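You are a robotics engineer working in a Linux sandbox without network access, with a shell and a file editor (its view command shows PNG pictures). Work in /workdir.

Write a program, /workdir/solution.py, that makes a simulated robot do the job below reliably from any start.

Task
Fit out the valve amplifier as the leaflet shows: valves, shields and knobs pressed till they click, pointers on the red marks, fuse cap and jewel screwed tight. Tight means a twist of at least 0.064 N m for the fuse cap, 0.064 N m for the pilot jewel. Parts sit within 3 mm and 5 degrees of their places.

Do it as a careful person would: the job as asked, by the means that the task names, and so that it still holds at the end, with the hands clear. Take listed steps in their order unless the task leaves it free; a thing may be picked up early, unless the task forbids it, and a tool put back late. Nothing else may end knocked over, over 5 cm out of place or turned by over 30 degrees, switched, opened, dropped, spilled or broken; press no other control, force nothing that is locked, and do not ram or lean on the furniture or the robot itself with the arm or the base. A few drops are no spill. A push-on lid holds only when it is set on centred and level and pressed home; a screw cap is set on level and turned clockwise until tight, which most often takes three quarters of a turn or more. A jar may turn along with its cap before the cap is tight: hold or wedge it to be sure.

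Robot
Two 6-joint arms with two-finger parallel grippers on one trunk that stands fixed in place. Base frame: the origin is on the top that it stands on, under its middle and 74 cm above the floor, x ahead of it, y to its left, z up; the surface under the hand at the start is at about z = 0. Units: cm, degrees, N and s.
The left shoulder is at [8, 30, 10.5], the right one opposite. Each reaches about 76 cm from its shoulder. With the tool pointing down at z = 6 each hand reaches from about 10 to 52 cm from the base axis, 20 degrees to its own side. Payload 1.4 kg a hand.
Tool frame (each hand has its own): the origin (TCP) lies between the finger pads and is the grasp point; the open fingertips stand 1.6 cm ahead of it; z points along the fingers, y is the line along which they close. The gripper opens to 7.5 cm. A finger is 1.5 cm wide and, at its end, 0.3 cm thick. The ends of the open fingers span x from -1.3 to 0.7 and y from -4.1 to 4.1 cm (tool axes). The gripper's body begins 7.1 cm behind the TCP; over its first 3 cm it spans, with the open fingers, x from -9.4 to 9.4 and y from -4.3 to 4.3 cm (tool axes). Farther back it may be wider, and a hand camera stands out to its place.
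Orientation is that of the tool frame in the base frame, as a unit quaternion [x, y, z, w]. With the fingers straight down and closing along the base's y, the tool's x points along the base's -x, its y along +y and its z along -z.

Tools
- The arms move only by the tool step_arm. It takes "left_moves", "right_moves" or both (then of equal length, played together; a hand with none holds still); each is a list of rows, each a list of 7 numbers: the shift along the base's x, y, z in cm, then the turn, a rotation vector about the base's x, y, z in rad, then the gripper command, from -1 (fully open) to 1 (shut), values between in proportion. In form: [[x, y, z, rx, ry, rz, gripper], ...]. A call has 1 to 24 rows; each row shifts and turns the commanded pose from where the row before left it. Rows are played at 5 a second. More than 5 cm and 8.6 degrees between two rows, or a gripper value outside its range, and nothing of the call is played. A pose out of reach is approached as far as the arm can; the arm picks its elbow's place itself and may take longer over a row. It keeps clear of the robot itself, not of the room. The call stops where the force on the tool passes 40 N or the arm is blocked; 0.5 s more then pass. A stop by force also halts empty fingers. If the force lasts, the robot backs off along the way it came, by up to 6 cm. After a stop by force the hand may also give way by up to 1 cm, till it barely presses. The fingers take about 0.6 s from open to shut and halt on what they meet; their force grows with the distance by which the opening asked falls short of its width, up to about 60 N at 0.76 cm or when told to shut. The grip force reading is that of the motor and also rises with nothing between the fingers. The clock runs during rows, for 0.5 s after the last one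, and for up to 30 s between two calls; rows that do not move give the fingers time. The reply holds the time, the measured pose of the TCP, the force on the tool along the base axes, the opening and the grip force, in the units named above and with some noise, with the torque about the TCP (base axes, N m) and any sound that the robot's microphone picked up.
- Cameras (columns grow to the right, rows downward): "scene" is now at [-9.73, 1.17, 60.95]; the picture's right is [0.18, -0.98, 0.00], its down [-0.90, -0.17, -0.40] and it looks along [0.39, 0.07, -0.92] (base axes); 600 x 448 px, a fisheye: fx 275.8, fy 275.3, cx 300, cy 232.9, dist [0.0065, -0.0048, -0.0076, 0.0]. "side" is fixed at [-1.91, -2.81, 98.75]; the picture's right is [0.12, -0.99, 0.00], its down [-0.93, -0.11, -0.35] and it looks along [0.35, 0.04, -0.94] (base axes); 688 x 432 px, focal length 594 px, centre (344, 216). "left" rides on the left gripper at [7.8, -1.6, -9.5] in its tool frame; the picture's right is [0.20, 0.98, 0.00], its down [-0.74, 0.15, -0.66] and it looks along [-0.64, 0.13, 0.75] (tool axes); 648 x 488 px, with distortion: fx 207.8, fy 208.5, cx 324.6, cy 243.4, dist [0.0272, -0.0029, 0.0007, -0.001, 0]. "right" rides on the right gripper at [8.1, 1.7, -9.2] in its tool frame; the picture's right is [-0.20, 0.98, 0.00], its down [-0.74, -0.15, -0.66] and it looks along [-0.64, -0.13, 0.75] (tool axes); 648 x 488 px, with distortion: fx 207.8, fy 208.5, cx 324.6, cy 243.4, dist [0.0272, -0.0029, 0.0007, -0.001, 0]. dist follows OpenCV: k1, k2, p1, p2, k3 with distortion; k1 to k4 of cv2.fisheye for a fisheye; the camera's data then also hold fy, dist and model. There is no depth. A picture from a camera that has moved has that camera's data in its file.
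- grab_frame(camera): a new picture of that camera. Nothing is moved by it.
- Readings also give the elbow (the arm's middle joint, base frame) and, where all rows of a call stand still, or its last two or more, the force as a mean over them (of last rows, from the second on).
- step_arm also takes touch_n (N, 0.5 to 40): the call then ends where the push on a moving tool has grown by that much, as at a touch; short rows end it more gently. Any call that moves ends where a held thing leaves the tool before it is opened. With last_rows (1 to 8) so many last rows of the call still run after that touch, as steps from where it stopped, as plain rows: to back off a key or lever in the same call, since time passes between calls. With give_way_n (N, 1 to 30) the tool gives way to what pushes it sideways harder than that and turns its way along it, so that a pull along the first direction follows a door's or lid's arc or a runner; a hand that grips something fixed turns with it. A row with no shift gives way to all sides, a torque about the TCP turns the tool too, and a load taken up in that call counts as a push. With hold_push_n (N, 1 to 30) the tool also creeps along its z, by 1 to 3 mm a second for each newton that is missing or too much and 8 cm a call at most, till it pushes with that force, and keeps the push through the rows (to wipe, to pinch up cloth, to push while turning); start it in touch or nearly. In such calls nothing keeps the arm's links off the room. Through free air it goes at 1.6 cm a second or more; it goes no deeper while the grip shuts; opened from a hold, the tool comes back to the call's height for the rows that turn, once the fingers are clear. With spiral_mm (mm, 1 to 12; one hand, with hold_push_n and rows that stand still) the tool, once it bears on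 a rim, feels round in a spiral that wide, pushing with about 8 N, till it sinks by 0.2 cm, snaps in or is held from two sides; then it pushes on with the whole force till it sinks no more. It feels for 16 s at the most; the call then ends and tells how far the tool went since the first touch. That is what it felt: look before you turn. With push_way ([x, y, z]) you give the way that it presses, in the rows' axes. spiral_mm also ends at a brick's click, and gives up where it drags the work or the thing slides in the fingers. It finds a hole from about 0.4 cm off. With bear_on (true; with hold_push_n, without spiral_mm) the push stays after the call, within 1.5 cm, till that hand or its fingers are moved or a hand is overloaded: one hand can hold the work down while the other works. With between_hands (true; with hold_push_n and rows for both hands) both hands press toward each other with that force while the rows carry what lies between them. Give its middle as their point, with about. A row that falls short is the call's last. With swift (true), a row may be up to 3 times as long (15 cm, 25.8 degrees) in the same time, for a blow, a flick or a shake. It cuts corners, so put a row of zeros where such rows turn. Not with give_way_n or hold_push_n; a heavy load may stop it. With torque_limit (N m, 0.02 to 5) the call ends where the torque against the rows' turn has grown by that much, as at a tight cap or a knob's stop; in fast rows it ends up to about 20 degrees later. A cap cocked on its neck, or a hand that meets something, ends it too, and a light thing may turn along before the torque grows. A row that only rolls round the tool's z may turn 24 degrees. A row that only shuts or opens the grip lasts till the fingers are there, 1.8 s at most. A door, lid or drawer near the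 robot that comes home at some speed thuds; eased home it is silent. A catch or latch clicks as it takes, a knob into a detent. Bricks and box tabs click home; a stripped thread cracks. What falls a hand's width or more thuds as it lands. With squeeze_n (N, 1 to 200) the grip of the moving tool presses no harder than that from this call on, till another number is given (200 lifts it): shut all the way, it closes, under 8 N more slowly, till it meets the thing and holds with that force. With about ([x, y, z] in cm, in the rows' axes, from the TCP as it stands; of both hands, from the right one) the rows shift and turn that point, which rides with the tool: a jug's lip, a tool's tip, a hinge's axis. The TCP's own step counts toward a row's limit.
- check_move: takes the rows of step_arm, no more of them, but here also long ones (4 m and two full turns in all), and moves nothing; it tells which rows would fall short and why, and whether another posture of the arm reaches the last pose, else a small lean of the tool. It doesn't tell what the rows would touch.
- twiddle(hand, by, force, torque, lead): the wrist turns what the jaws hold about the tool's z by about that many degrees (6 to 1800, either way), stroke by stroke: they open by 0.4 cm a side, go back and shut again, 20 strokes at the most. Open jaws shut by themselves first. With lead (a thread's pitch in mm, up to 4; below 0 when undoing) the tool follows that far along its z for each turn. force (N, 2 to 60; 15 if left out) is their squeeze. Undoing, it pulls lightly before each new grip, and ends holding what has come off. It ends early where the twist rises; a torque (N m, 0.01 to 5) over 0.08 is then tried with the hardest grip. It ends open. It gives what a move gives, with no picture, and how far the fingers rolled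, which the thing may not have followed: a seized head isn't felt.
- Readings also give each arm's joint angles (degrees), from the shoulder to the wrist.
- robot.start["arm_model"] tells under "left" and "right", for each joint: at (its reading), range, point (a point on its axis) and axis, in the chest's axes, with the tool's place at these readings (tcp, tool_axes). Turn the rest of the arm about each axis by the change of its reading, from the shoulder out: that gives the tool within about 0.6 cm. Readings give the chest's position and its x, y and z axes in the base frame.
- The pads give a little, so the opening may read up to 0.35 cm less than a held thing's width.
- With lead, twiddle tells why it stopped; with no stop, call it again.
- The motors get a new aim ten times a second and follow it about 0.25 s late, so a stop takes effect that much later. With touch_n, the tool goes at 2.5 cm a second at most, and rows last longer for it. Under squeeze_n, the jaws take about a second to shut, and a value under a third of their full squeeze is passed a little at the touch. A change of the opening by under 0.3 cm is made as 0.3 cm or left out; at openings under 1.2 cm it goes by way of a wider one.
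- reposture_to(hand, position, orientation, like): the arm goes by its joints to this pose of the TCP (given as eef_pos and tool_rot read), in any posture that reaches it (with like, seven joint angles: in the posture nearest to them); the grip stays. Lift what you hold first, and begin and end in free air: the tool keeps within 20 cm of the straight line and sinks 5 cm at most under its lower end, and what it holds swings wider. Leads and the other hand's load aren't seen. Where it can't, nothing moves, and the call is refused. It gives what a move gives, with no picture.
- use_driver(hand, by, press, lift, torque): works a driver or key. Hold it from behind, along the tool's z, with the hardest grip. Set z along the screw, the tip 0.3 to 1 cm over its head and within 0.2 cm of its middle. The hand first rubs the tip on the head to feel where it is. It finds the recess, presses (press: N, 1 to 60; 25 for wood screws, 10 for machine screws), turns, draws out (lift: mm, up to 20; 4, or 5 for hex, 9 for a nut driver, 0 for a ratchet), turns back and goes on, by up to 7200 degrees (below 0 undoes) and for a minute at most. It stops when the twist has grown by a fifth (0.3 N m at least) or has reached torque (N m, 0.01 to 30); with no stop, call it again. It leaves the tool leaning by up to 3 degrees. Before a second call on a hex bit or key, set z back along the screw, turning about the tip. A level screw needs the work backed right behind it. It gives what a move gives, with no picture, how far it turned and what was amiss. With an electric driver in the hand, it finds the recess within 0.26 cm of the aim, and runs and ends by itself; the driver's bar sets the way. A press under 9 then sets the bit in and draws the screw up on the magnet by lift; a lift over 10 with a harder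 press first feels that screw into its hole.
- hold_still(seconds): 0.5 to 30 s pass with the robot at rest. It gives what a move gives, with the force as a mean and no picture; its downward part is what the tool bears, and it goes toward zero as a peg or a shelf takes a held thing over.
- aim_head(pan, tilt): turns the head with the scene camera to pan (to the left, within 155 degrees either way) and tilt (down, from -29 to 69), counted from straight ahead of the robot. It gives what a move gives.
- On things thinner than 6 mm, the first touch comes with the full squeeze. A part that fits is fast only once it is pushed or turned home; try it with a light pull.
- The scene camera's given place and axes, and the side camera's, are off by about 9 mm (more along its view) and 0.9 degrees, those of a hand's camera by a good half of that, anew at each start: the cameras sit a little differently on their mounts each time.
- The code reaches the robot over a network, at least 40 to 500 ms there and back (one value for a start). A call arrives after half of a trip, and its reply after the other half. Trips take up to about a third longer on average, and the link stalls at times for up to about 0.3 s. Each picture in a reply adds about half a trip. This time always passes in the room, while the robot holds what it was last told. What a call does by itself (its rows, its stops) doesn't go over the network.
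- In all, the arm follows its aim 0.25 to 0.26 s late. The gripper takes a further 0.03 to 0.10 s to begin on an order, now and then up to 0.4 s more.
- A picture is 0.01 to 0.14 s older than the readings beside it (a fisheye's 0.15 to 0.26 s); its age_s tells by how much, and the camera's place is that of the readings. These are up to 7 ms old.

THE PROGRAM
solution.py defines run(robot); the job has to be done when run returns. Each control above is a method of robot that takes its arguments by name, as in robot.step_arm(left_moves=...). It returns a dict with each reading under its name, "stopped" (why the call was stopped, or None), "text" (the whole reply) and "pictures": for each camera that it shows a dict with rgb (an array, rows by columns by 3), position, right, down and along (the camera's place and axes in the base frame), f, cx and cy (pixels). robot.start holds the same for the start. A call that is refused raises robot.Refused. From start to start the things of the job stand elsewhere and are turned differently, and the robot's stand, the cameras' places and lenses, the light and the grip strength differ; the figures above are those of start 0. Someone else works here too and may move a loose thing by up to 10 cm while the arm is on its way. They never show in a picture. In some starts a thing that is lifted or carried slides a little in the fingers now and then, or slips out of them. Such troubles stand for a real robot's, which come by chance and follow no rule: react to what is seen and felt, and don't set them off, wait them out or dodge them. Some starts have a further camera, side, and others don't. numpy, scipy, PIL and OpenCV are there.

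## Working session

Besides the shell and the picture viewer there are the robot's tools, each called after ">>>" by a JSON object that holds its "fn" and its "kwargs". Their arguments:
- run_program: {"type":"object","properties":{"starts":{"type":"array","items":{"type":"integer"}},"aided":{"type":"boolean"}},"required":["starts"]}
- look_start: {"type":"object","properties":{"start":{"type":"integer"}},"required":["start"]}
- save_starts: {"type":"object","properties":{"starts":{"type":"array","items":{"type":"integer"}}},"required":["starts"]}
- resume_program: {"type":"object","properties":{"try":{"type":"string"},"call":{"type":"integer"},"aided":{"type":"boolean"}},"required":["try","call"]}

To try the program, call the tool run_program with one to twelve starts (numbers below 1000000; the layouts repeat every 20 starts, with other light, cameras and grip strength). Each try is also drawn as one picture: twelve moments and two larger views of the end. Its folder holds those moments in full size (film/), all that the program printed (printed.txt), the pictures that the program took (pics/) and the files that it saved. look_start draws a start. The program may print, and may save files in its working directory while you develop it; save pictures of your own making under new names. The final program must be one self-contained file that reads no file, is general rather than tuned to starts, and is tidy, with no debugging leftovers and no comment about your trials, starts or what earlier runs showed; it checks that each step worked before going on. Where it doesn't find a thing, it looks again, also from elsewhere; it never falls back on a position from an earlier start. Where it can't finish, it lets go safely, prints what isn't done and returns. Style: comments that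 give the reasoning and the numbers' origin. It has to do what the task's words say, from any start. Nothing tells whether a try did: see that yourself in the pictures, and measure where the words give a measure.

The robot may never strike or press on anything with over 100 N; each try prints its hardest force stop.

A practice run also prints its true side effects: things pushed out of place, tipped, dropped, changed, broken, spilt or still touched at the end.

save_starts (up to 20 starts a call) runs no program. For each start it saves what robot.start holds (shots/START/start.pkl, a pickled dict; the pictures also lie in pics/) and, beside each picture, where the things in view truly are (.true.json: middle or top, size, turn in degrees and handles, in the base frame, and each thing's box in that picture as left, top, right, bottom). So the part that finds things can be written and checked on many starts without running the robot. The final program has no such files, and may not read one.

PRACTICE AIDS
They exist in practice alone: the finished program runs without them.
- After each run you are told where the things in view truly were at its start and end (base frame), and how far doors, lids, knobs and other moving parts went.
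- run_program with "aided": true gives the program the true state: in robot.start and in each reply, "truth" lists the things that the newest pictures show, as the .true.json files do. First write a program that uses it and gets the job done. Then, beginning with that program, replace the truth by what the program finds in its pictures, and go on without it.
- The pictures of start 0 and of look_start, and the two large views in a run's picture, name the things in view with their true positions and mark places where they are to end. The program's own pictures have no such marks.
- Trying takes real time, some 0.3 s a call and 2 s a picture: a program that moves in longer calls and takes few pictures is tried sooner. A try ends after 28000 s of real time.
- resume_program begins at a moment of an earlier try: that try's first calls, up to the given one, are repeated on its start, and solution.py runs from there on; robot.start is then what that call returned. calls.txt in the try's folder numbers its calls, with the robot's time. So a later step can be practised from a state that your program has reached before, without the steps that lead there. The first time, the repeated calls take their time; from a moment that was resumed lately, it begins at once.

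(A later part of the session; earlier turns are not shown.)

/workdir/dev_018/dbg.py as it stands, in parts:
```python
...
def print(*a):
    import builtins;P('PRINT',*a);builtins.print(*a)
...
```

```bash
cd /workdir; cat tmp/eq.py; wc -l solution.py dev/*.py; ls dev_018
```

```text
import importlib.util,sys,pickle,json,numpy as np,cv2
from rl import Run
def load(name,f):
    sp=importlib.util.spec_from_file_location(name,f);m=importlib.util.module_from_spec(sp);sys.modules[name]=m;sp.loader.exec_module(m);return m
r=Run('014_start25');res=[]
for name,f in(('old','/workdir/dev_018/lib.py'),('new','/workdir/dev/lib.py')):
    m=load(name,f)
    class R: start=pickle.load(open('/workdir/shots/25/start.pkl','rb'))
    J=m.Job(R);c=J.calibration;ns=sorted(r.v)[:24];out=[]
    g=[r.v[n] for n in ns if r.v[n]['marks']>10][0];T=g['given']@m.inverse(g['frame']);c.set_chassis(*T[:2,3],m.heading_of(T),2.0)
    q={h.side:h.joints for h in J.hands};cal={'left':[],'right':[]};V={}
    for n in ns:
        fn,j=r.file[n];v=m.View(dict(j,rgb=cv2.imread(fn[:-5]+'.png')[...,::-1]));sd=r.v[n]['side'];read=v.given@m.inverse(c.seats[sd]);jj=c.arms[sd].solve(read,q[sd]);q[sd]=jj
        c.place(v,sd,jj);v.fingers=r.v[n]['fingers'];V[n]=v;out+=[v.frame.ravel(),[v.marks]]
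        if len(cal[sd])<5:
            cal[sd].append(v)
            if len(cal[sd])==5: c.learn_fingertips(sd,cal[sd])
    for e,sg in zip(r.events('survey')[:2],(1,-1)):
        views=[V[n] for n in e['views']];finds=[]
        for k in (m.RECTIFIER,m.POWER,m.PREAMP,m.SHIELD,m.FUSE,m.CAP,m.JEWEL,m.KNOB):
            grid=m.level_grid((-11,14),sorted([17*sg,39*sg]),k.ground,4);finds+=m.find_parts(views,k,grid,J.hiding(k,grid[0,0],list(J.obstacles.posts)))
        J.adopt(finds);out+=[np.r_[p.frame.ravel(),p.score] for p in finds]
        for p in J.loose:
            if p.frame[1,3]*sg>0: fr,s=J.sight(views[1:2],p,.4);out+=[fr.ravel(),[s,J.has_left(views[1],p)]]
    for k,seat in m.STEPS:
        p=[p for p in J.loose if p.kind is k][0];pl=J.plan(p,seat);out.append([pl[0].sign,*pl[2:]] if pl else [0]*4)
    h=J.hands[0];path=h.way_to(h.need_joints(h.aimed([-2,4,8],10,35)),*([()] if name=='old' else []));out.append(np.ravel(path))
    res.append(np.concatenate([np.asarray(o,float) for o in out]));print(name,len(res[-1]),len(J.loose))
print('largest difference',abs(res[0]-res[1]).max())
  1943 solution.py
    64 dev/base0.py
     6 dev/build.py
   125 dev/dbg.py
    22 dev/geo.py
  1945 dev/lib.py
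   238 dev/p1_core.py
   263 dev/p2_panel.py
   388 dev/p3_parts.py
   380 dev/p4_motion.py
   651 dev/p5_job.py
    13 dev/s1.py
    44 dev/s2.py
    20 dev/s3.py
    71 dev/s4.py
   180 dev/s5.py
    29 dev/s6.py
    51 dev/x1.py
     1 dev/x2.py
    19 dev/x3.py
    17 dev/x4.py
    27 dev/x5.py
  6497 total
base0.py
build.py
dbg.py
geo.py
lib.py
p1_core.py
p2_panel.py
p3_parts.py
p4_motion.py
p5_job.py
s1.py
s2.py
s3.py
s4.py
s5.py
s6.py
x1.py
x2.py
x3.py
x4.py
```

```bash
cd /workdir/tmp; cat >> eq.py <<'EOF'
    
EOF
sed -i 's/^    res.append(np.concatenate/    outs=globals().setdefault("OUTS",[]);outs.append(out);res.append(np.concatenate/' eq.py
cat >> eq.py <<'EOF'
np.set_printoptions(precision=3,suppress=True,linewidth=160)
for i,(a,b) in enumerate(zip(*OUTS)):
    a=np.asarray(a,float);b=np.asarray(b,float)
    d=abs(a-b).max()
    if d>1e-3: print(i,len(a),round(d,4), a if d>.05 and len(a)<20 else '', b if d>.05 and len(a)<20 else '')
EOF
time python3 eq.py
```

```text
old 2550 15
new 2550 15
largest difference 21.05994190708839
34 16 0.0037  
108 17 0.2331 [  1.      0.      0.     -0.132   0.      1.      0.    -32.369   0.      0.      1.     -4.82    0.      0.      0.      1.      0.29 ] [  1.      0.      0.     -0.123   0.      1.      0.    -32.136   0.      0.      1.     -4.82    0.      0.      0.      1.      0.291]
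109 17 0.0012  
118 17 21.0599 [  1.      0.      0.     12.04    0.      1.      0.    -38.759   0.      0.      1.     -4.82    0.      0.      0.      1.      0.221] [  1.      0.      0.     12.243   0.      1.      0.    -17.699   0.      0.      1.     -4.82    0.      0.      0.      1.      0.218]
119 17 21.0596 [  1.      0.      0.     12.243   0.      1.      0.    -17.699   0.      0.      1.     -4.82    0.      0.      0.      1.      0.218] [  1.      0.      0.     12.04    0.      1.      0.    -38.759   0.      0.      1.     -4.82    0.      0.      0.      1.      0.221]
154 17 0.0568 [ -0.94    0.342   0.      0.483  -0.342  -0.94    0.    -32.698   0.      0.      1.     -5.4     0.      0.      0.      1.      0.264] [ -0.94    0.342   0.      0.54   -0.342  -0.94    0.    -32.698   0.      0.      1.     -5.4     0.      0.      0.      1.      0.264]
156 16 0.0026  
157 2 0.0038  
158 16 0.0054  
159 2 0.0022  
160 16 0.0127  
161 2 0.0056  
166 16 0.0056  
168 16 7.2258 [  0.646   0.763   0.     -5.654  -0.763   0.646   0.    -27.409   0.      0.      1.     -5.389   0.      0.      0.      1.   ] [  1.      0.      0.      1.572  -0.      1.      0.    -27.71    0.      0.      1.     -5.468   0.      0.      0.      1.   ]
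169 2 0.0328  
170 16 7.2297 [  1.     -0.      0.      1.573   0.      1.      0.    -27.709   0.      0.      1.     -5.472   0.      0.      0.      1.   ] [  0.646   0.764   0.     -5.656  -0.764   0.646   0.    -27.407   0.      0.      1.     -5.386   0.      0.      0.      1.   ]
171 2 0.0354  
172 16 0.011  
173 2 0.0013  
174 4 0.0015  
177 4 0.001  
178 4 0.001  
179 4 0.001  
180 4 0.0019  
181 4 0.0019  
182 4 0.0019  
183 4 0.0012  
184 4 0.0019  
185 4 0.0022  
189 180 0.0013  
real	0m38.666s
user	0m38.610s
sys	0m0.512s
```

```bash
cd /workdir; sed -n 1,520p solution.py
```

```text
"""Fits out the valve amplifier in the leaflet's order.

The head camera finds the chassis, and the hand cameras find the loose parts by their edges. The
arms' readings are millimetres and degrees off, while some seats leave under a millimetre of play.
So each picture from a hand is placed by the print on the panel, which also teaches a model of the
arms' errors. One hand brings a part over its seat, the other watches from the side, and the part
is lowered once both cameras see it centred. Push fits are pressed till their click is heard; the
fuse cap and the jewel are turned till the torque rises.

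The sizes of the amplifier, its parts and the fingers are taken from the cameras' pictures of them.
Where the amplifier and the parts stand is found by looking.

Lengths are in cm and poses are 4 x 4 matrices. Unless said otherwise they are in the chassis frame:
its origin is the middle of the panel, x is toward the transformers, y to the left and z up.
"""

import base64
import contextlib
import dataclasses
import functools
import itertools
import re
import zlib

import cv2
import numpy as np
from scipy.spatial.transform import Rotation

# ---------------------------------------------------------------------------------------------
# Poses, arms and cameras
# ---------------------------------------------------------------------------------------------

UP = np.array([0.0, 0.0, 1.0])
PANEL_HEIGHT = 6.52  # over the table; the chassis stands on the job board
TABLE_Z, MAT_Z, RACK_Z = -PANEL_HEIGHT, -5.4, -3.7  # the table, the board's mat, the racks' top


class Failed(Exception):
    """A step didn't work; the text tells what is amiss."""


def unit(v):
    return v / (np.linalg.norm(v, axis=-1, keepdims=True) + 1e-12)


def turn(vector):
    """The rotation matrix for a rotation vector."""
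    return cv2.Rodrigues(np.asarray(vector, float))[0]


def yaw(degrees):
    return turn(UP * np.radians(degrees))


def wrap(degrees):
    return (degrees + 180) % 360 - 180


def pose(place, rotation=np.eye(3)):
    result = np.eye(4)
    result[:3, :3], result[:3, 3] = rotation, place
    return result


def inverse(frame):
    return pose(-frame[:3, 3] @ frame[:3, :3], frame[:3, :3].T)


def carry(frame, points):
    """Points given in a frame, in the axes that the frame is given in."""
    return np.asarray(points, float) @ frame[:3, :3].T + frame[:3, 3]


def nudged(frame, step):
    """The frame shifted by step[:3] and turned about its own origin by step[3:], in outer axes."""
    return pose(frame[:3, 3] + step[:3], turn(step[3:]) @ frame[:3, :3])


def step_between(first, second):
    """The step by which the first frame is nudged onto the second."""
    rotation = Rotation.from_matrix(second[:3, :3] @ first[:3, :3].T)
    return np.r_[second[:3, 3] - first[:3, 3], rotation.as_rotvec()]


def raised(frame, height):
    return pose(frame[:3, 3] + UP * height, frame[:3, :3])


def pointing(tilt, heading):
    """Tool axes with the fingers `tilt` degrees off straight down, toward `heading`, jaws level."""
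    return yaw(heading) @ turn([0, -np.radians(tilt), 0]) @ np.diag([-1.0, 1.0, -1.0])


def read_pose(reply, side):
    """The tool's pose in the base frame, as the motors tell it."""
    return pose(reply[side + "_eef_pos"], Rotation.from_quat(reply[side + "_tool_rot"]).as_matrix())


class Arm:
    """Kinematics from robot.start["arm_model"], in degrees and in the base frame."""

    JOINTS = [0, 1, 3, 4, 5, 6]  # the third of the seven readings never moves

    def __init__(self, start, side):
        model, chest = start["arm_model"][side], np.array(start["chest position"])
        self.at = np.array(model["at"])[self.JOINTS]
        self.low, self.high = np.array(model["range"])[self.JOINTS].T
        self.points = np.array(model["point"])[self.JOINTS] + chest
        self.axes = unit(np.array(model["axis"])[self.JOINTS])
        axes = Rotation.from_matrix(np.array(model["tool_axes"]).T).as_matrix()
        self.tool = pose(np.array(model["tcp"]) + chest, axes)
        self.foot = self.points[0]

    def chain(self, joints):
        """The tool's pose, and a point on each joint's axis with its direction."""
        frame, points, axes = np.eye(4), [], []
        for point, axis, angle in zip(self.points, self.axes, np.radians(joints - self.at)):
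            points.append(frame[:3, :3] @ point + frame[:3, 3])
            axes.append(frame[:3, :3] @ axis)
            rotation = turn(axis * angle)
            frame = frame @ pose(point - rotation @ point, rotation)
        return frame @ self.tool, np.array(points), np.array(axes)

    def forward(self, joints):
        return self.chain(joints)[0]

    def jacobian(self, joints, at):
        """Shift (cm) of the point `at` and turn (rad), for one radian of each joint."""
        _, points, axes = self.chain(joints)
        return np.vstack([np.cross(axes, at - points).T, axes.T])

    def solve(self, goal, joints):
        """Joint angles for a pose, or None. A radian counts as 20 cm, about the hand's length."""
        weight = np.array([1, 1, 1, 20, 20, 20.0])
        joints = np.array(joints, float)
        for _ in range(25):
            frame, points, axes = self.chain(joints)
            error = step_between(frame, goal) * weight
            if np.abs(error).max() < 2e-3:
                return joints
            slope = np.vstack([np.cross(axes, frame[:3, 3] - points).T, axes.T * 20])
            change = np.linalg.solve(slope.T @ slope + 0.02 * np.eye(6), slope.T @ error)
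            joints += np.degrees(change) * min(1, 0.5 / np.abs(change).max())
        return None

    def room(self, joints):
        """Degrees to the nearest joint limit; the stretched elbow (at about 15) counts as one."""
        if joints is None:
            return -90.0
        return min((joints - self.low).min(), (self.high - joints).min(), joints[2] - 22)

    def weight_torques(self, joints):
        """Rough torque (N m) of the links' weight on each joint: it only shapes the sag."""
        frame, points, axes = self.chain(joints)
        middles = [(points[1] + points[2]) / 2, (points[2] + points[3]) / 2,
                   frame[:3, 3] - 11 * frame[:3, 2]]
        newtons = [15, 10, 12]  # upper arm, forearm and hand
        return np.array([sum(newtons[k] * np.cross(middles[k] - points[j], -UP) @ axes[j] / 100
                             for k in range(max(min(j, 3) - 1, 0), 3)) for j in range(6)])


class View:
    """A picture with its lens.

    The camera (x right, y down) is said to be at `given` in the base frame; `frame` is where it
    truly is in the chassis frame, once that is known.
    """

    def __init__(self, picture):
        self.rgb = np.asarray(picture["rgb"], np.float32)
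        self.focal = np.array([picture["f"], picture.get("fy", picture["f"])], float)
        self.centre = np.array([picture["cx"], picture["cy"]], float)
        self.dist = np.array(picture.get("dist", np.zeros(5)), float)
        self.fisheye = picture.get("model") == "fisheye"
        axes = np.array([picture["right"], picture["down"], picture["along"]], float).T
        self.given = pose(picture["position"], Rotation.from_matrix(axes).as_matrix())
        self.frame = self.given
        self.marks = 0  # how many marks of the panel's print placed this view
        self.fingers = []  # tool pose and opening of each hand that may hide things
        self.fields = {}

    def pixels(self, points, frame=None):
        """Where points show in the picture, by OpenCV's two lens models."""
        frame = self.frame if frame is None else frame
        local = (np.asarray(points, float) - frame[:3, 3]) @ frame[:3, :3]
        if self.fisheye:
            radius = np.hypot(local[..., 0], local[..., 1]) + 1e-9
            angle = np.arctan2(radius, local[..., 2])
            bent = angle * np.polyval(np.r_[self.dist[::-1], 1], angle ** 2)
            return local[..., :2] * (bent / radius)[..., None] * self.focal + self.centre
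        k1, k2, p1, p2, k3 = self.dist
        depth = np.maximum(local[..., 2], 1e-3)
        x, y = local[..., 0] / depth, local[..., 1] / depth
        r2 = np.minimum(x * x + y * y, 5)  # beyond the picture's corners the polynomial folds back
        gain = 1 + r2 * (k1 + r2 * (k2 + r2 * k3))
        bent = np.stack([x * gain + 2 * p1 * x * y + p2 * (r2 + 2 * x * x),
                         y * gain + p1 * (r2 + 2 * y * y) + 2 * p2 * x * y], -1)
        return bent * self.focal + self.centre

    def pixel_slopes(self, points, frame):
        """Pixels, and how they move with a small step (see nudged) of the camera."""
        pixels = self.pixels(points, frame)
        moved = [self.pixels(points, nudged(frame, step)) for step in 1e-5 * np.eye(6)]
        return pixels, (np.stack(moved, -1) - pixels[..., None]) / 1e-5

    def inside(self, pixels, margin=2):
        size = np.array(self.rgb.shape[1::-1]) - 1
        return ((pixels > margin) & (pixels < size - margin)).all(-1)

    def sample(self, pixels, image=None, how=cv2.INTER_CUBIC):
        """The picture (or an image of its size) at an array of pixels with two leading axes."""
        where = np.clip(pixels, -10, 5000).astype(np.float32)
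        image = self.rgb if image is None else image
        return cv2.remap(image, where, None, how, borderMode=cv2.BORDER_REPLICATE)

    def edge_field(self, blur):
        """Toward the brighter side at each pixel, in the colour that changes most there.

        The length is near 1 on a clear edge and near 0 where only grain (about 3 grey levels)
        changes the picture, so that a glare counts no more than any other edge.
        """
        if blur not in self.fields:
            smooth = cv2.GaussianBlur(self.rgb, (0, 0), blur)
            slopes = np.stack(np.gradient(smooth, axis=(1, 0)), -1)
            strongest = (slopes ** 2).sum(-1).argmax(-1)
            slope = np.take_along_axis(slopes, strongest[..., None, None], 2)[:, :, 0]
            floor = (1.6 + 0.018 * smooth.mean(-1, keepdims=True)) / (blur + 0.3)
            self.fields[blur] = slope / np.sqrt((slope ** 2).sum(-1, keepdims=True) + floor ** 2)
        return self.fields[blur]


def level_grid(x_range, y_range, z, per_cm):
    """Points of a level plane as a map seen from the robot: rows toward -x, columns toward -y."""
    xs = x_range[1] - (np.arange(round((x_range[1] - x_range[0]) * per_cm)) + 0.5) / per_cm
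    ys = y_range[1] - (np.arange(round((y_range[1] - y_range[0]) * per_cm)) + 0.5) / per_cm
    return np.stack(np.broadcast_arrays(xs[:, None], ys[None, :], z), -1)


# ---------------------------------------------------------------------------------------------
# Placing the hand cameras by the lettering and the dials on the panel
# ---------------------------------------------------------------------------------------------

# A drawing of the panel's print from x = 3 to -8 and y = 15 to -15 cm, as seen from straight above:
# 16 pixels a cm, 2 bits of ink a pixel, packed so that the program needs no other file.
PRINT_PER_CM = 16
PRINT = np.frombuffer(zlib.decompress(base64.b64decode("""
eNrtnE9M21Ycx98z2FYTbeshmUQynGnqAbol7LBDqVr0HK2NtF1cKWaCibaHtCJSabUJbaQCmuRQpGmTPFbohtQunUJGQvdP
cqvACmW97LCLmdRW2nbwgVANpI0DnQpSywyBxn8eUzU7Xae+7yFYP/v58/zz+/3eH9sAQET0tEgAPIpCQfv7WAVH+RxfaC+J
+bbd2YKk3yVCAW1UySgviAJBhDbrSc3n5s+Ony/lbnY0Hlu9p9+VGzk2fHa0PW4qER8eOjaabx2xy50v+fmwclWtbwbLRf2u
O793fPnr3cNdphKnFw4W/lph7XJX50tvA0q5ulLfklnJ6u/A6mXu+4W7XNHMLTDjixPsRZvcPwdnj6xzFzr2g1VVzy2d4Pqn
ZQs34WK/+ToRuWCTe2twxn0wrEwq9Xvg3SU9V6pra+mT618xlehmDh45GY+02+SmhufYQlopJOvioirrd0lMtrHndFudqUSM
ibvqGltdyF4coUOjfIGXxGStb1SI6XchKNRqUVNrKRMDtTSAtkOYJsmTiIiIiIiIiIiIiIiIiIjItjrpVoQx11Gt5zBmhh/K
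OsMN+o4kMWZfZKSIMbPp+a8c4ob8OK77zdd7MGbqxs0uZ7hcF4PjsiNAxpjh7WTCGa57DMul8pSK4y6iuDNcdhnLhStY94Np
+rAz3Jo5v4Tj3gvg2jPodzvUrqDkw3FBzIcNmEYmS3IPERERERERERERERERERERkVE+hDUz2GUXAB1bXwnMYM1uFWumlh3j
Jgn3H7j3iJ+Jnwn3CeL+F3lSAKBJ4x41mXeVuR6TeUeZu8M+Vy77eclk3lfuj8yPkjiNOwdAvX1u+cxQMZk3z/ytycyWu8w9
j3ZuL1r3mIh5m3kLwJqblhthq1Mzs+Uks6Ibv56o3nY9l7w0HsmjUxK0NAqX/jp0gA0DZa7OZkUy1ta2OtwGfNkzhvPLrcnc
rQEEjqvWJFf2geUF7k2DZSSC8GZAzd65ABJdxmdeMpXMKewQgCqTr9JYiZqd7wAyZ/Tb9Hzyu8lIATEK+1m1uGsDF8DSs0bu
xFszKnMbaQM493S1uCW2A3zrMnJlzQvh8wj0Ae4UqhJ3RuP2BE1cuJpeGCig61I9sy13u28Dtimw08RV2M/HmopGrqDFrghF
FBc80LCDQ+aItUQzo+jOraulKZQggnSUFh7xwwZ2Ttf48Km/qVIdOFUx+yVbt6Uy9jc85Q4a8ncFhnBH2FSVGhwRERHR/1nu
FX0f8WArU1IP9B3N9a3OCa7pB0/96r/n0vo3gODQwy1Rf1Dbw8RteC9OFMh9IyIiehpU+cYZStZVBuMIW5ujVxJlgy0sU5kv
QF0fAXVvBPcD7PY2a16PqADCbrt1184q2CkFVO1waw0zq0o/hZ9HGOZ0pDuyTKijINYFyist8cfI9bVLxf3AvcFNVAeBvMJ6
Q6iF4iERPQwKKMWCm9yeqmBZ5cwyw6uxELtWWNuKBUYF6ysq5TCpDtenJgCVVo+28HE+oQtGKPXSp5Doa0VXYj5eEIz/isGB
FqQkEHUjmzmOGiqJTHMwVIt1h5kR/7gyORUIK7mJKYe56hkV3oplvkjquJqDKVXu5Fwuf1op9gUoJdvZ6DQ3JsPh+MezSsP6
gvkWd/egIsshrs0Xnp3TuKlMrMFpP2sNp+BLramG69VcK8vBUJSjUmpviElJ2U7Hr7cbTAXSpYzh/nLsD0vy/iDg2JTSE2RT
UqbbWa5/RZu19D0XQd06LpsMsSl14loIBNm00hPyh6WM7HAc5Z9HYBdNA4+n8iQEjsbZtNp/zZ/tcqWlYmAkrDn6ceRJrwCR
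4PFAwUPzKEpDHqEo6bWeaHmjIox6EaJt3yhlML/LxfQEJ03rutQDXm36+b7p6JdLiz/mW5aUwJhd7qVf2G6Xu3dfxmSnBtJL
3Z8cMFtTM8PgxdeUF2x77t0ParIupq/3KjIRFsOx5hrJwl0YONecUTjbgbj3jZpOF/Pe5SsWbuSESz1p4S5GPm3OOsANudlu
1vX+bxY/p3+6v/Md1sK9cRa82uCAnzkqv3tw7KUPLe1q8aNnTt/5w8KdvZ3fK69eHHMgOCDCGcVamrbkNYgQL3qReIAkvCdE
fwO+puzI
""")), np.uint8)
PRINT = (PRINT[:, None] >> np.array([6, 4, 2, 0]) & 3).reshape(176, 480).astype(np.float32) / 3

# Marks on the print as (x, y, half height, half width). Whole words can be told apart from afar;
# small pieces stay usable where a finger or a part hides their neighbours.
ROWS_Y = (5.8, 0.0, -5.8)  # each row has a big socket, a small one and a dial
WORDS = ([(2.3, 5.8, 0.4, 1.95), (-4.17, 12.2, 0.5, 1.8), (-4.17, -12.2, 0.5, 1.3),
          (-6.8, 11.85, 0.6, 2.8), (-6.8, -11.95, 0.5, 1.9)]
         + [(2.3, y, 0.4, 1.2) for y in ROWS_Y[1:]]
         + [(-7.55, y, 0.38, 1.35) for y in ROWS_Y]
         + [(-0.4, y + 2.3, 0.45, 0.55) for y in ROWS_Y]
         + [(-3.5, y, 0.8, 1.25) for y in ROWS_Y])
PIECES = ([(2.3, y, 0.4, 0.7) for y in (7.0, 5.8, 4.6, 0.55, -0.55, -5.25, -6.35)]
          + [(-4.17, y, 0.45, 0.9) for y in (13.0, 11.3, -12.2)]
          + [(-6.8, y, 0.55, 0.95) for y in (13.6, 11.85, 10.1, -11.1, -12.8)]
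          + [(-7.55, y + side, 0.38, 0.7) for y in ROWS_Y for side in (-0.6, 0.6)]
          + [(-0.4, y + 2.3, 0.42, 0.5) for y in ROWS_Y]
          + [(-3.3, y, 0.65, 0.4) for y in ROWS_Y]
          + [(x, y + side * dy, 0.35, 0.4) for y in ROWS_Y for side in (-1, 1)
             for x, dy in ((-3.87, 0.83), (-4.47, 1.43), (-5.3, 1.65), (-6.13, 1.43))])


def peak_offset(before, at, after):
    """Where a parabola through three samples has its top, counted from the middle one."""
    return 0.5 * (before - after) / np.minimum(before - 2 * at + after, -1e-9)


def match_print(view, camera, marks, reach, peaks):
    """Looks for marks within `reach` cm of where a camera at this pose would see them.

    Gives the marks' points on the panel and the pixels where they were found, up to `peaks` each.
    """
    scale, pad = PRINT_PER_CM, int(reach * PRINT_PER_CM) + 1
    edge = (pad + 8) / scale
    grid = level_grid((-8 - edge, 3 + edge), (-15 - edge, 15 + edge), 0, scale)
    pixels = view.pixels(grid, camera)
    green = cv2.GaussianBlur(view.sample(pixels, view.rgb[..., 1].copy()), (0, 0), 0.6)
    # Ink is the share of light missing against the paper nearby, so shadows drop out.
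    paper = cv2.morphologyEx(cv2.GaussianBlur(green, (0, 0), 0.8), cv2.MORPH_CLOSE, np.ones((9, 9)))
    ink = np.clip(1 - (green + 4) / (paper + 4), -0.1, 1)
    sheet = cv2.copyMakeBorder(PRINT, *[pad + 8] * 4, cv2.BORDER_CONSTANT)
    taps = np.stack(np.meshgrid(np.arange(-6, 7), np.arange(-6, 7), indexing="ij"), -1)
    found = []
    for x, y, high, wide in marks:
        row, col = int((3 + edge - x) * scale), int((15 + edge - y) * scale)
        high, wide = int(high * scale), int(wide * scale)
        point, pixel = grid[row, col], pixels[row, col]
        slope = np.stack([pixels[row + 1, col] - pixel, pixels[row, col + 1] - pixel], 1)
        coarsest = np.linalg.svd(slope, compute_uv=False)[1] * scale  # pixels a cm
        if not view.inside(pixel, 4) or coarsest < 2.5:  # coarser, a letter is under two pixels
            continue
        # Blur the print as the camera does: by about 0.7 of its pixels.
        blur = np.exp(-0.5 * np.sum((taps @ slope.T) ** 2, -1) / 0.7 ** 2).astype(np.float32)
        patch = sheet[row - high - 6:row + high + 7, col - wide - 6:col + wide + 7]
        patch = cv2.filter2D(patch, -1, blur / blur.sum())[6:-6, 6:-6]
        area = ink[row - high - pad:row + high + pad + 1, col - wide - pad:col + wide + pad + 1]
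        score = cv2.matchTemplate(area, patch, cv2.TM_CCOEFF_NORMED)
        for _ in range(peaks):
            v, u = np.unravel_index(score.argmax(), score.shape)
            if score[v, u] < (0.5 if peaks > 1 else 0.68):  # several peaks get sifted afterwards
                break
            contrast = area[v:v + 2 * high + 1, u:u + 2 * wide + 1].std() / patch.std()
            if 0 < min(u, v) and max(u, v) < 2 * pad and 0.25 < contrast < 2:
                shift = np.array([v + peak_offset(*score[v - 1:v + 2, u]) - pad,
                                  u + peak_offset(*score[v, u - 1:u + 2]) - pad, 0]) / scale
                found.append((point, view.pixels(point - shift, camera)))
            score[max(v - 5, 0):v + 6, max(u - 8, 0):u + 9] = 0
    return [np.array(column) for column in zip(*found)] if found else [np.zeros(0)] * 2


class Calibration:
    """A Kalman filter over both arms' errors and the chassis' place.

    For each arm: joint offsets (rad), sag (rad per N m), the camera's seat on the hand (cm and
    rad, tool axes) and a rest that holds only near the present pose (cm and rad, base axes).
    """

    OFFSET, SAG, SEAT, REST = (slice(6 * k, 6 * k + 6) for k in range(4))
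    FIRST = {"left": 0, "right": 24}
    CHASSIS = slice(48, 51)  # x, y and its turn (rad) in the base frame
    SIZE = 51
    REST_SPREAD = np.r_[[0.15] * 3, np.radians([0.35] * 3)]

    def __init__(self, arms, seats):
        self.arms, self.seats = arms, seats
        # The spreads follow the task's figures: 2 to 6 degrees at the tool, 5 mm at the camera.
        spread = np.r_[np.radians([1, 1.5, 1.5, 2, 2, 2]),
                       np.radians([0.1, 0.3, 0.3, 0.5, 0.5, 0.1]),
                       [0.5] * 3, np.radians([0.6] * 3), self.REST_SPREAD]
        self.state = np.zeros(self.SIZE)
        self.cover = np.diag(np.r_[spread, spread, 30, 30, 1] ** 2)  # the chassis isn't found yet
        self.last_seen = {}

    def set_chassis(self, x, y, degrees, spread):
        """Starts from a rough place, good to `spread` cm and as much at 25 cm from the middle."""
        self.state[self.CHASSIS] = x, y, np.radians(degrees)
        self.cover[self.CHASSIS, :] = self.cover[:, self.CHASSIS] = 0
        self.cover[self.CHASSIS, self.CHASSIS] = np.diag([spread, spread, spread / 25]) ** 2

    def located(self):
        """Whether a hand camera has seen the chassis; the head alone may be 4 cm off."""
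        return np.diag(self.cover)[self.CHASSIS][0] < 1.5 ** 2

    def chassis(self, state=None):
        """The chassis frame in the base frame."""
        x, y, angle = (self.state if state is None else state)[self.CHASSIS]
        return pose([x, y, PANEL_HEIGHT], turn(UP * angle))

    def kept(self, side, read):
        """The share of the rest that still holds: it fades over some 8 cm or 25 degrees."""
        step = step_between(self.last_seen.get(side, read), read)
        return np.exp(-np.linalg.norm(step[:3]) / 8 - np.linalg.norm(step[3:]) / 0.45)

    def tool(self, side, read, joints, state=None):
        """The tool's true pose in the chassis frame for a reading."""
        own = (self.state if state is None else state)[self.FIRST[side]:]
        arm = self.arms[side]
        error = own[self.OFFSET] + own[self.SAG] * arm.weight_torques(joints)
        true = arm.forward(joints + np.degrees(error)) @ inverse(arm.forward(joints)) @ read
        return inverse(self.chassis(state)) @ nudged(true, own[self.REST] * self.kept(side, read))

    def seat(self, side, state=None):
        """The camera's true pose in the tool frame."""
        own = (self.state if state is None else state)[self.FIRST[side]:]
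        return nudged(self.seats[side], own[self.SEAT])

    def camera(self, side, read, joints, state):
        """The camera's pose in the chassis frame, and its step for a change of the state."""
        chassis = self.chassis(state)
        tool = chassis @ self.tool(side, read, joints, state)
        camera, arm = tool @ self.seat(side, state), self.arms[side]
        slope = np.zeros((6, self.SIZE))
        own = slope[:, self.FIRST[side]:]
        own[:, self.OFFSET] = arm.jacobian(joints, camera[:3, 3])
        own[:, self.SAG] = own[:, self.OFFSET] * arm.weight_torques(joints)
        own[:, self.SEAT] = np.kron(np.eye(2), tool[:3, :3])
        own[:, self.REST] = np.eye(6)
        own[:, self.REST][:3, 3:] = np.cross(np.eye(3), camera[:3, 3] - tool[:3, 3]).T
        swing = np.r_[np.cross(UP, camera[:3, 3] - chassis[:3, 3]), UP]
        slope[:, self.CHASSIS] = -np.column_stack([np.eye(6, 2), swing])
        return inverse(chassis) @ camera, np.kron(np.eye(2), chassis[:3, :3].T) @ slope

    def updated(self, model, seen, noise, state):
        """State and covariance after pixels `seen`; model(state) gives pixels and their slopes.

        Round by round a pixel counts the less the farther it is off, so wrong matches drop out.
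        """
        for lenience in (8, 4, 2, 2):
            pixels, slope = model(state)
            miss = np.linalg.norm(seen - pixels, axis=1)
            spread = noise ** 2 + (miss / lenience) ** 2 + (miss > 6 * lenience * noise) * 1e4
            slope = slope.reshape(-1, self.SIZE)
            joint = slope @ self.cover @ slope.T + np.diag(np.repeat(spread, 2))
            gain = np.linalg.solve(joint, slope @ self.cover).T
            state = self.state + gain @ ((seen - pixels).ravel() + slope @ (state - self.state))
        cover = self.cover - gain @ slope @ self.cover
        return state, (cover + cover.T) / 2

    def advance(self, side, read):
        """Lets the rest fade as the arm moves on; the board may creep by 0.1 mm under the work."""
        rest = np.arange(self.SIZE)[self.FIRST[side]:][self.REST]
        fade = np.ones(self.SIZE)
        fade[rest] = 0.9 * self.kept(side, read)
        self.state, self.cover = self.state * fade, self.cover * np.outer(fade, fade)
        self.cover[rest, rest] += (1 - fade[rest] ** 2) * self.REST_SPREAD ** 2
        self.cover[self.CHASSIS, self.CHASSIS] += np.diag([0.01, 0.01, 0.0004]) ** 2
        self.last_seen[side] = read

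    def place(self, view, side, joints):
        """Sets the view's true pose, from the panel's print as far as it is in sight.

        A fix counts where most of the marks, and four at least, agree with it to 0.8 pixels.
        """
        read = view.given @ inverse(self.seats[side])
        self.advance(side, read)

        def model(points):
            def predict(state):
                camera, slope = self.camera(side, read, joints, state)
                pixels, moves = view.pixel_slopes(points, camera)
                return pixels, moves @ slope
            return predict

        def camera(state):
            return self.camera(side, read, joints, state)[0]

        for state in (*self.guess_from_words(view, model, camera(self.state)), self.state):
            for reach in (0.4, 0.25):
                points, seen = match_print(view, camera(state), PIECES, reach, 1)
                if len(points) < 4:
                    break
                state, cover = self.updated(model(points), seen, 0.25, state)
            else:
                marks = int((np.linalg.norm(model(points)(state)[0] - seen, axis=1) < 0.8).sum())
                if marks >= max(4, 0.6 * len(points)):
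                    self.state, self.cover, view.marks = state, cover, marks
                    break
        view.frame = camera(self.state)
        return view

    def learn_fingertips(self, side, views):
        """Ties the camera to the grip, from views with fully open jaws before changing ground.

        Only the fingers are dark in all of them, so the brightest of each pixel outlines them.
        A tip over 12 pixels (7 mm) from its given place is taken for a misreading and left out.
        """
        bright = np.max([cv2.GaussianBlur(view.rgb.mean(2), (0, 0), 0.5) for view in views], 0)
        tips = np.array([[0.6, -3.88, 1.6], [0.6, 3.88, 1.6]])  # the corners toward the camera
        along, across = np.mgrid[-35:22:0.2, -30:30:0.2]  # pixels round a tip
        seen = []
        for tip in tips:
            end, root = views[0].pixels([tip, tip - [0.6, 0, 3]], self.seat(side))
            way = unit(end - root)
            normal = way[::-1] * [1, -1]
            pixels = end + along[..., None] * way + across[..., None] * normal
            grey = views[0].sample(pixels, bright)
            dark = grey < np.percentile(grey, [3, 60]).mean()
            labels = cv2.connectedComponents(np.uint8(dark))[1]
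            finger = labels == np.bincount(labels[0], labels[0] > 0).argmax()
            last = along[finger].max()
            seen.append(end + way * last + normal * across[finger & (along > last - 2)].mean())

        def predict(state):
            pixels, moves = views[0].pixel_slopes(tips, self.seat(side, state))
            slope = np.zeros((2, 2, self.SIZE))
            slope[..., self.FIRST[side]:][..., self.SEAT] = moves
            return pixels, slope

        if np.abs(predict(self.state)[0] - seen).max() <= 12:
            self.state, self.cover = self.updated(predict, np.array(seen), 0.4, self.state)

    def guess_from_words(self, view, model, camera):
        """A list with the state that up to three whole words suggest and most others agree with.

        The rows look alike, so while the chassis' place is vague over three words have to agree.
        """
        reach, best, guesses = (3.5, 0.5, []) if self.located() else (6.5, 3.0, [])
        points, seen = match_print(view, camera, WORDS, reach, 2)
        if not len(points):
            return []
        pixels, slope = model(points)(self.state)
        flat, miss = slope.reshape(-1, self.SIZE), (seen - pixels).ravel()
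        joint = flat @ self.cover @ flat.T
        for size in (1, 2, 3):
            for chosen in map(np.array, itertools.combinations(range(len(points)), size)):
                rows = (2 * chosen[:, None] + [0, 1]).ravel()
                own = joint[np.ix_(rows, rows)] + 0.7 * np.eye(2 * size)
                pull = np.linalg.solve(own, miss[rows])
                left = np.linalg.norm((miss - joint[:, rows] @ pull).reshape(-1, 2), axis=1)
                score = np.exp(-(left / 3) ** 2).sum() - pull @ miss[rows] / 40
                if score > best:
```

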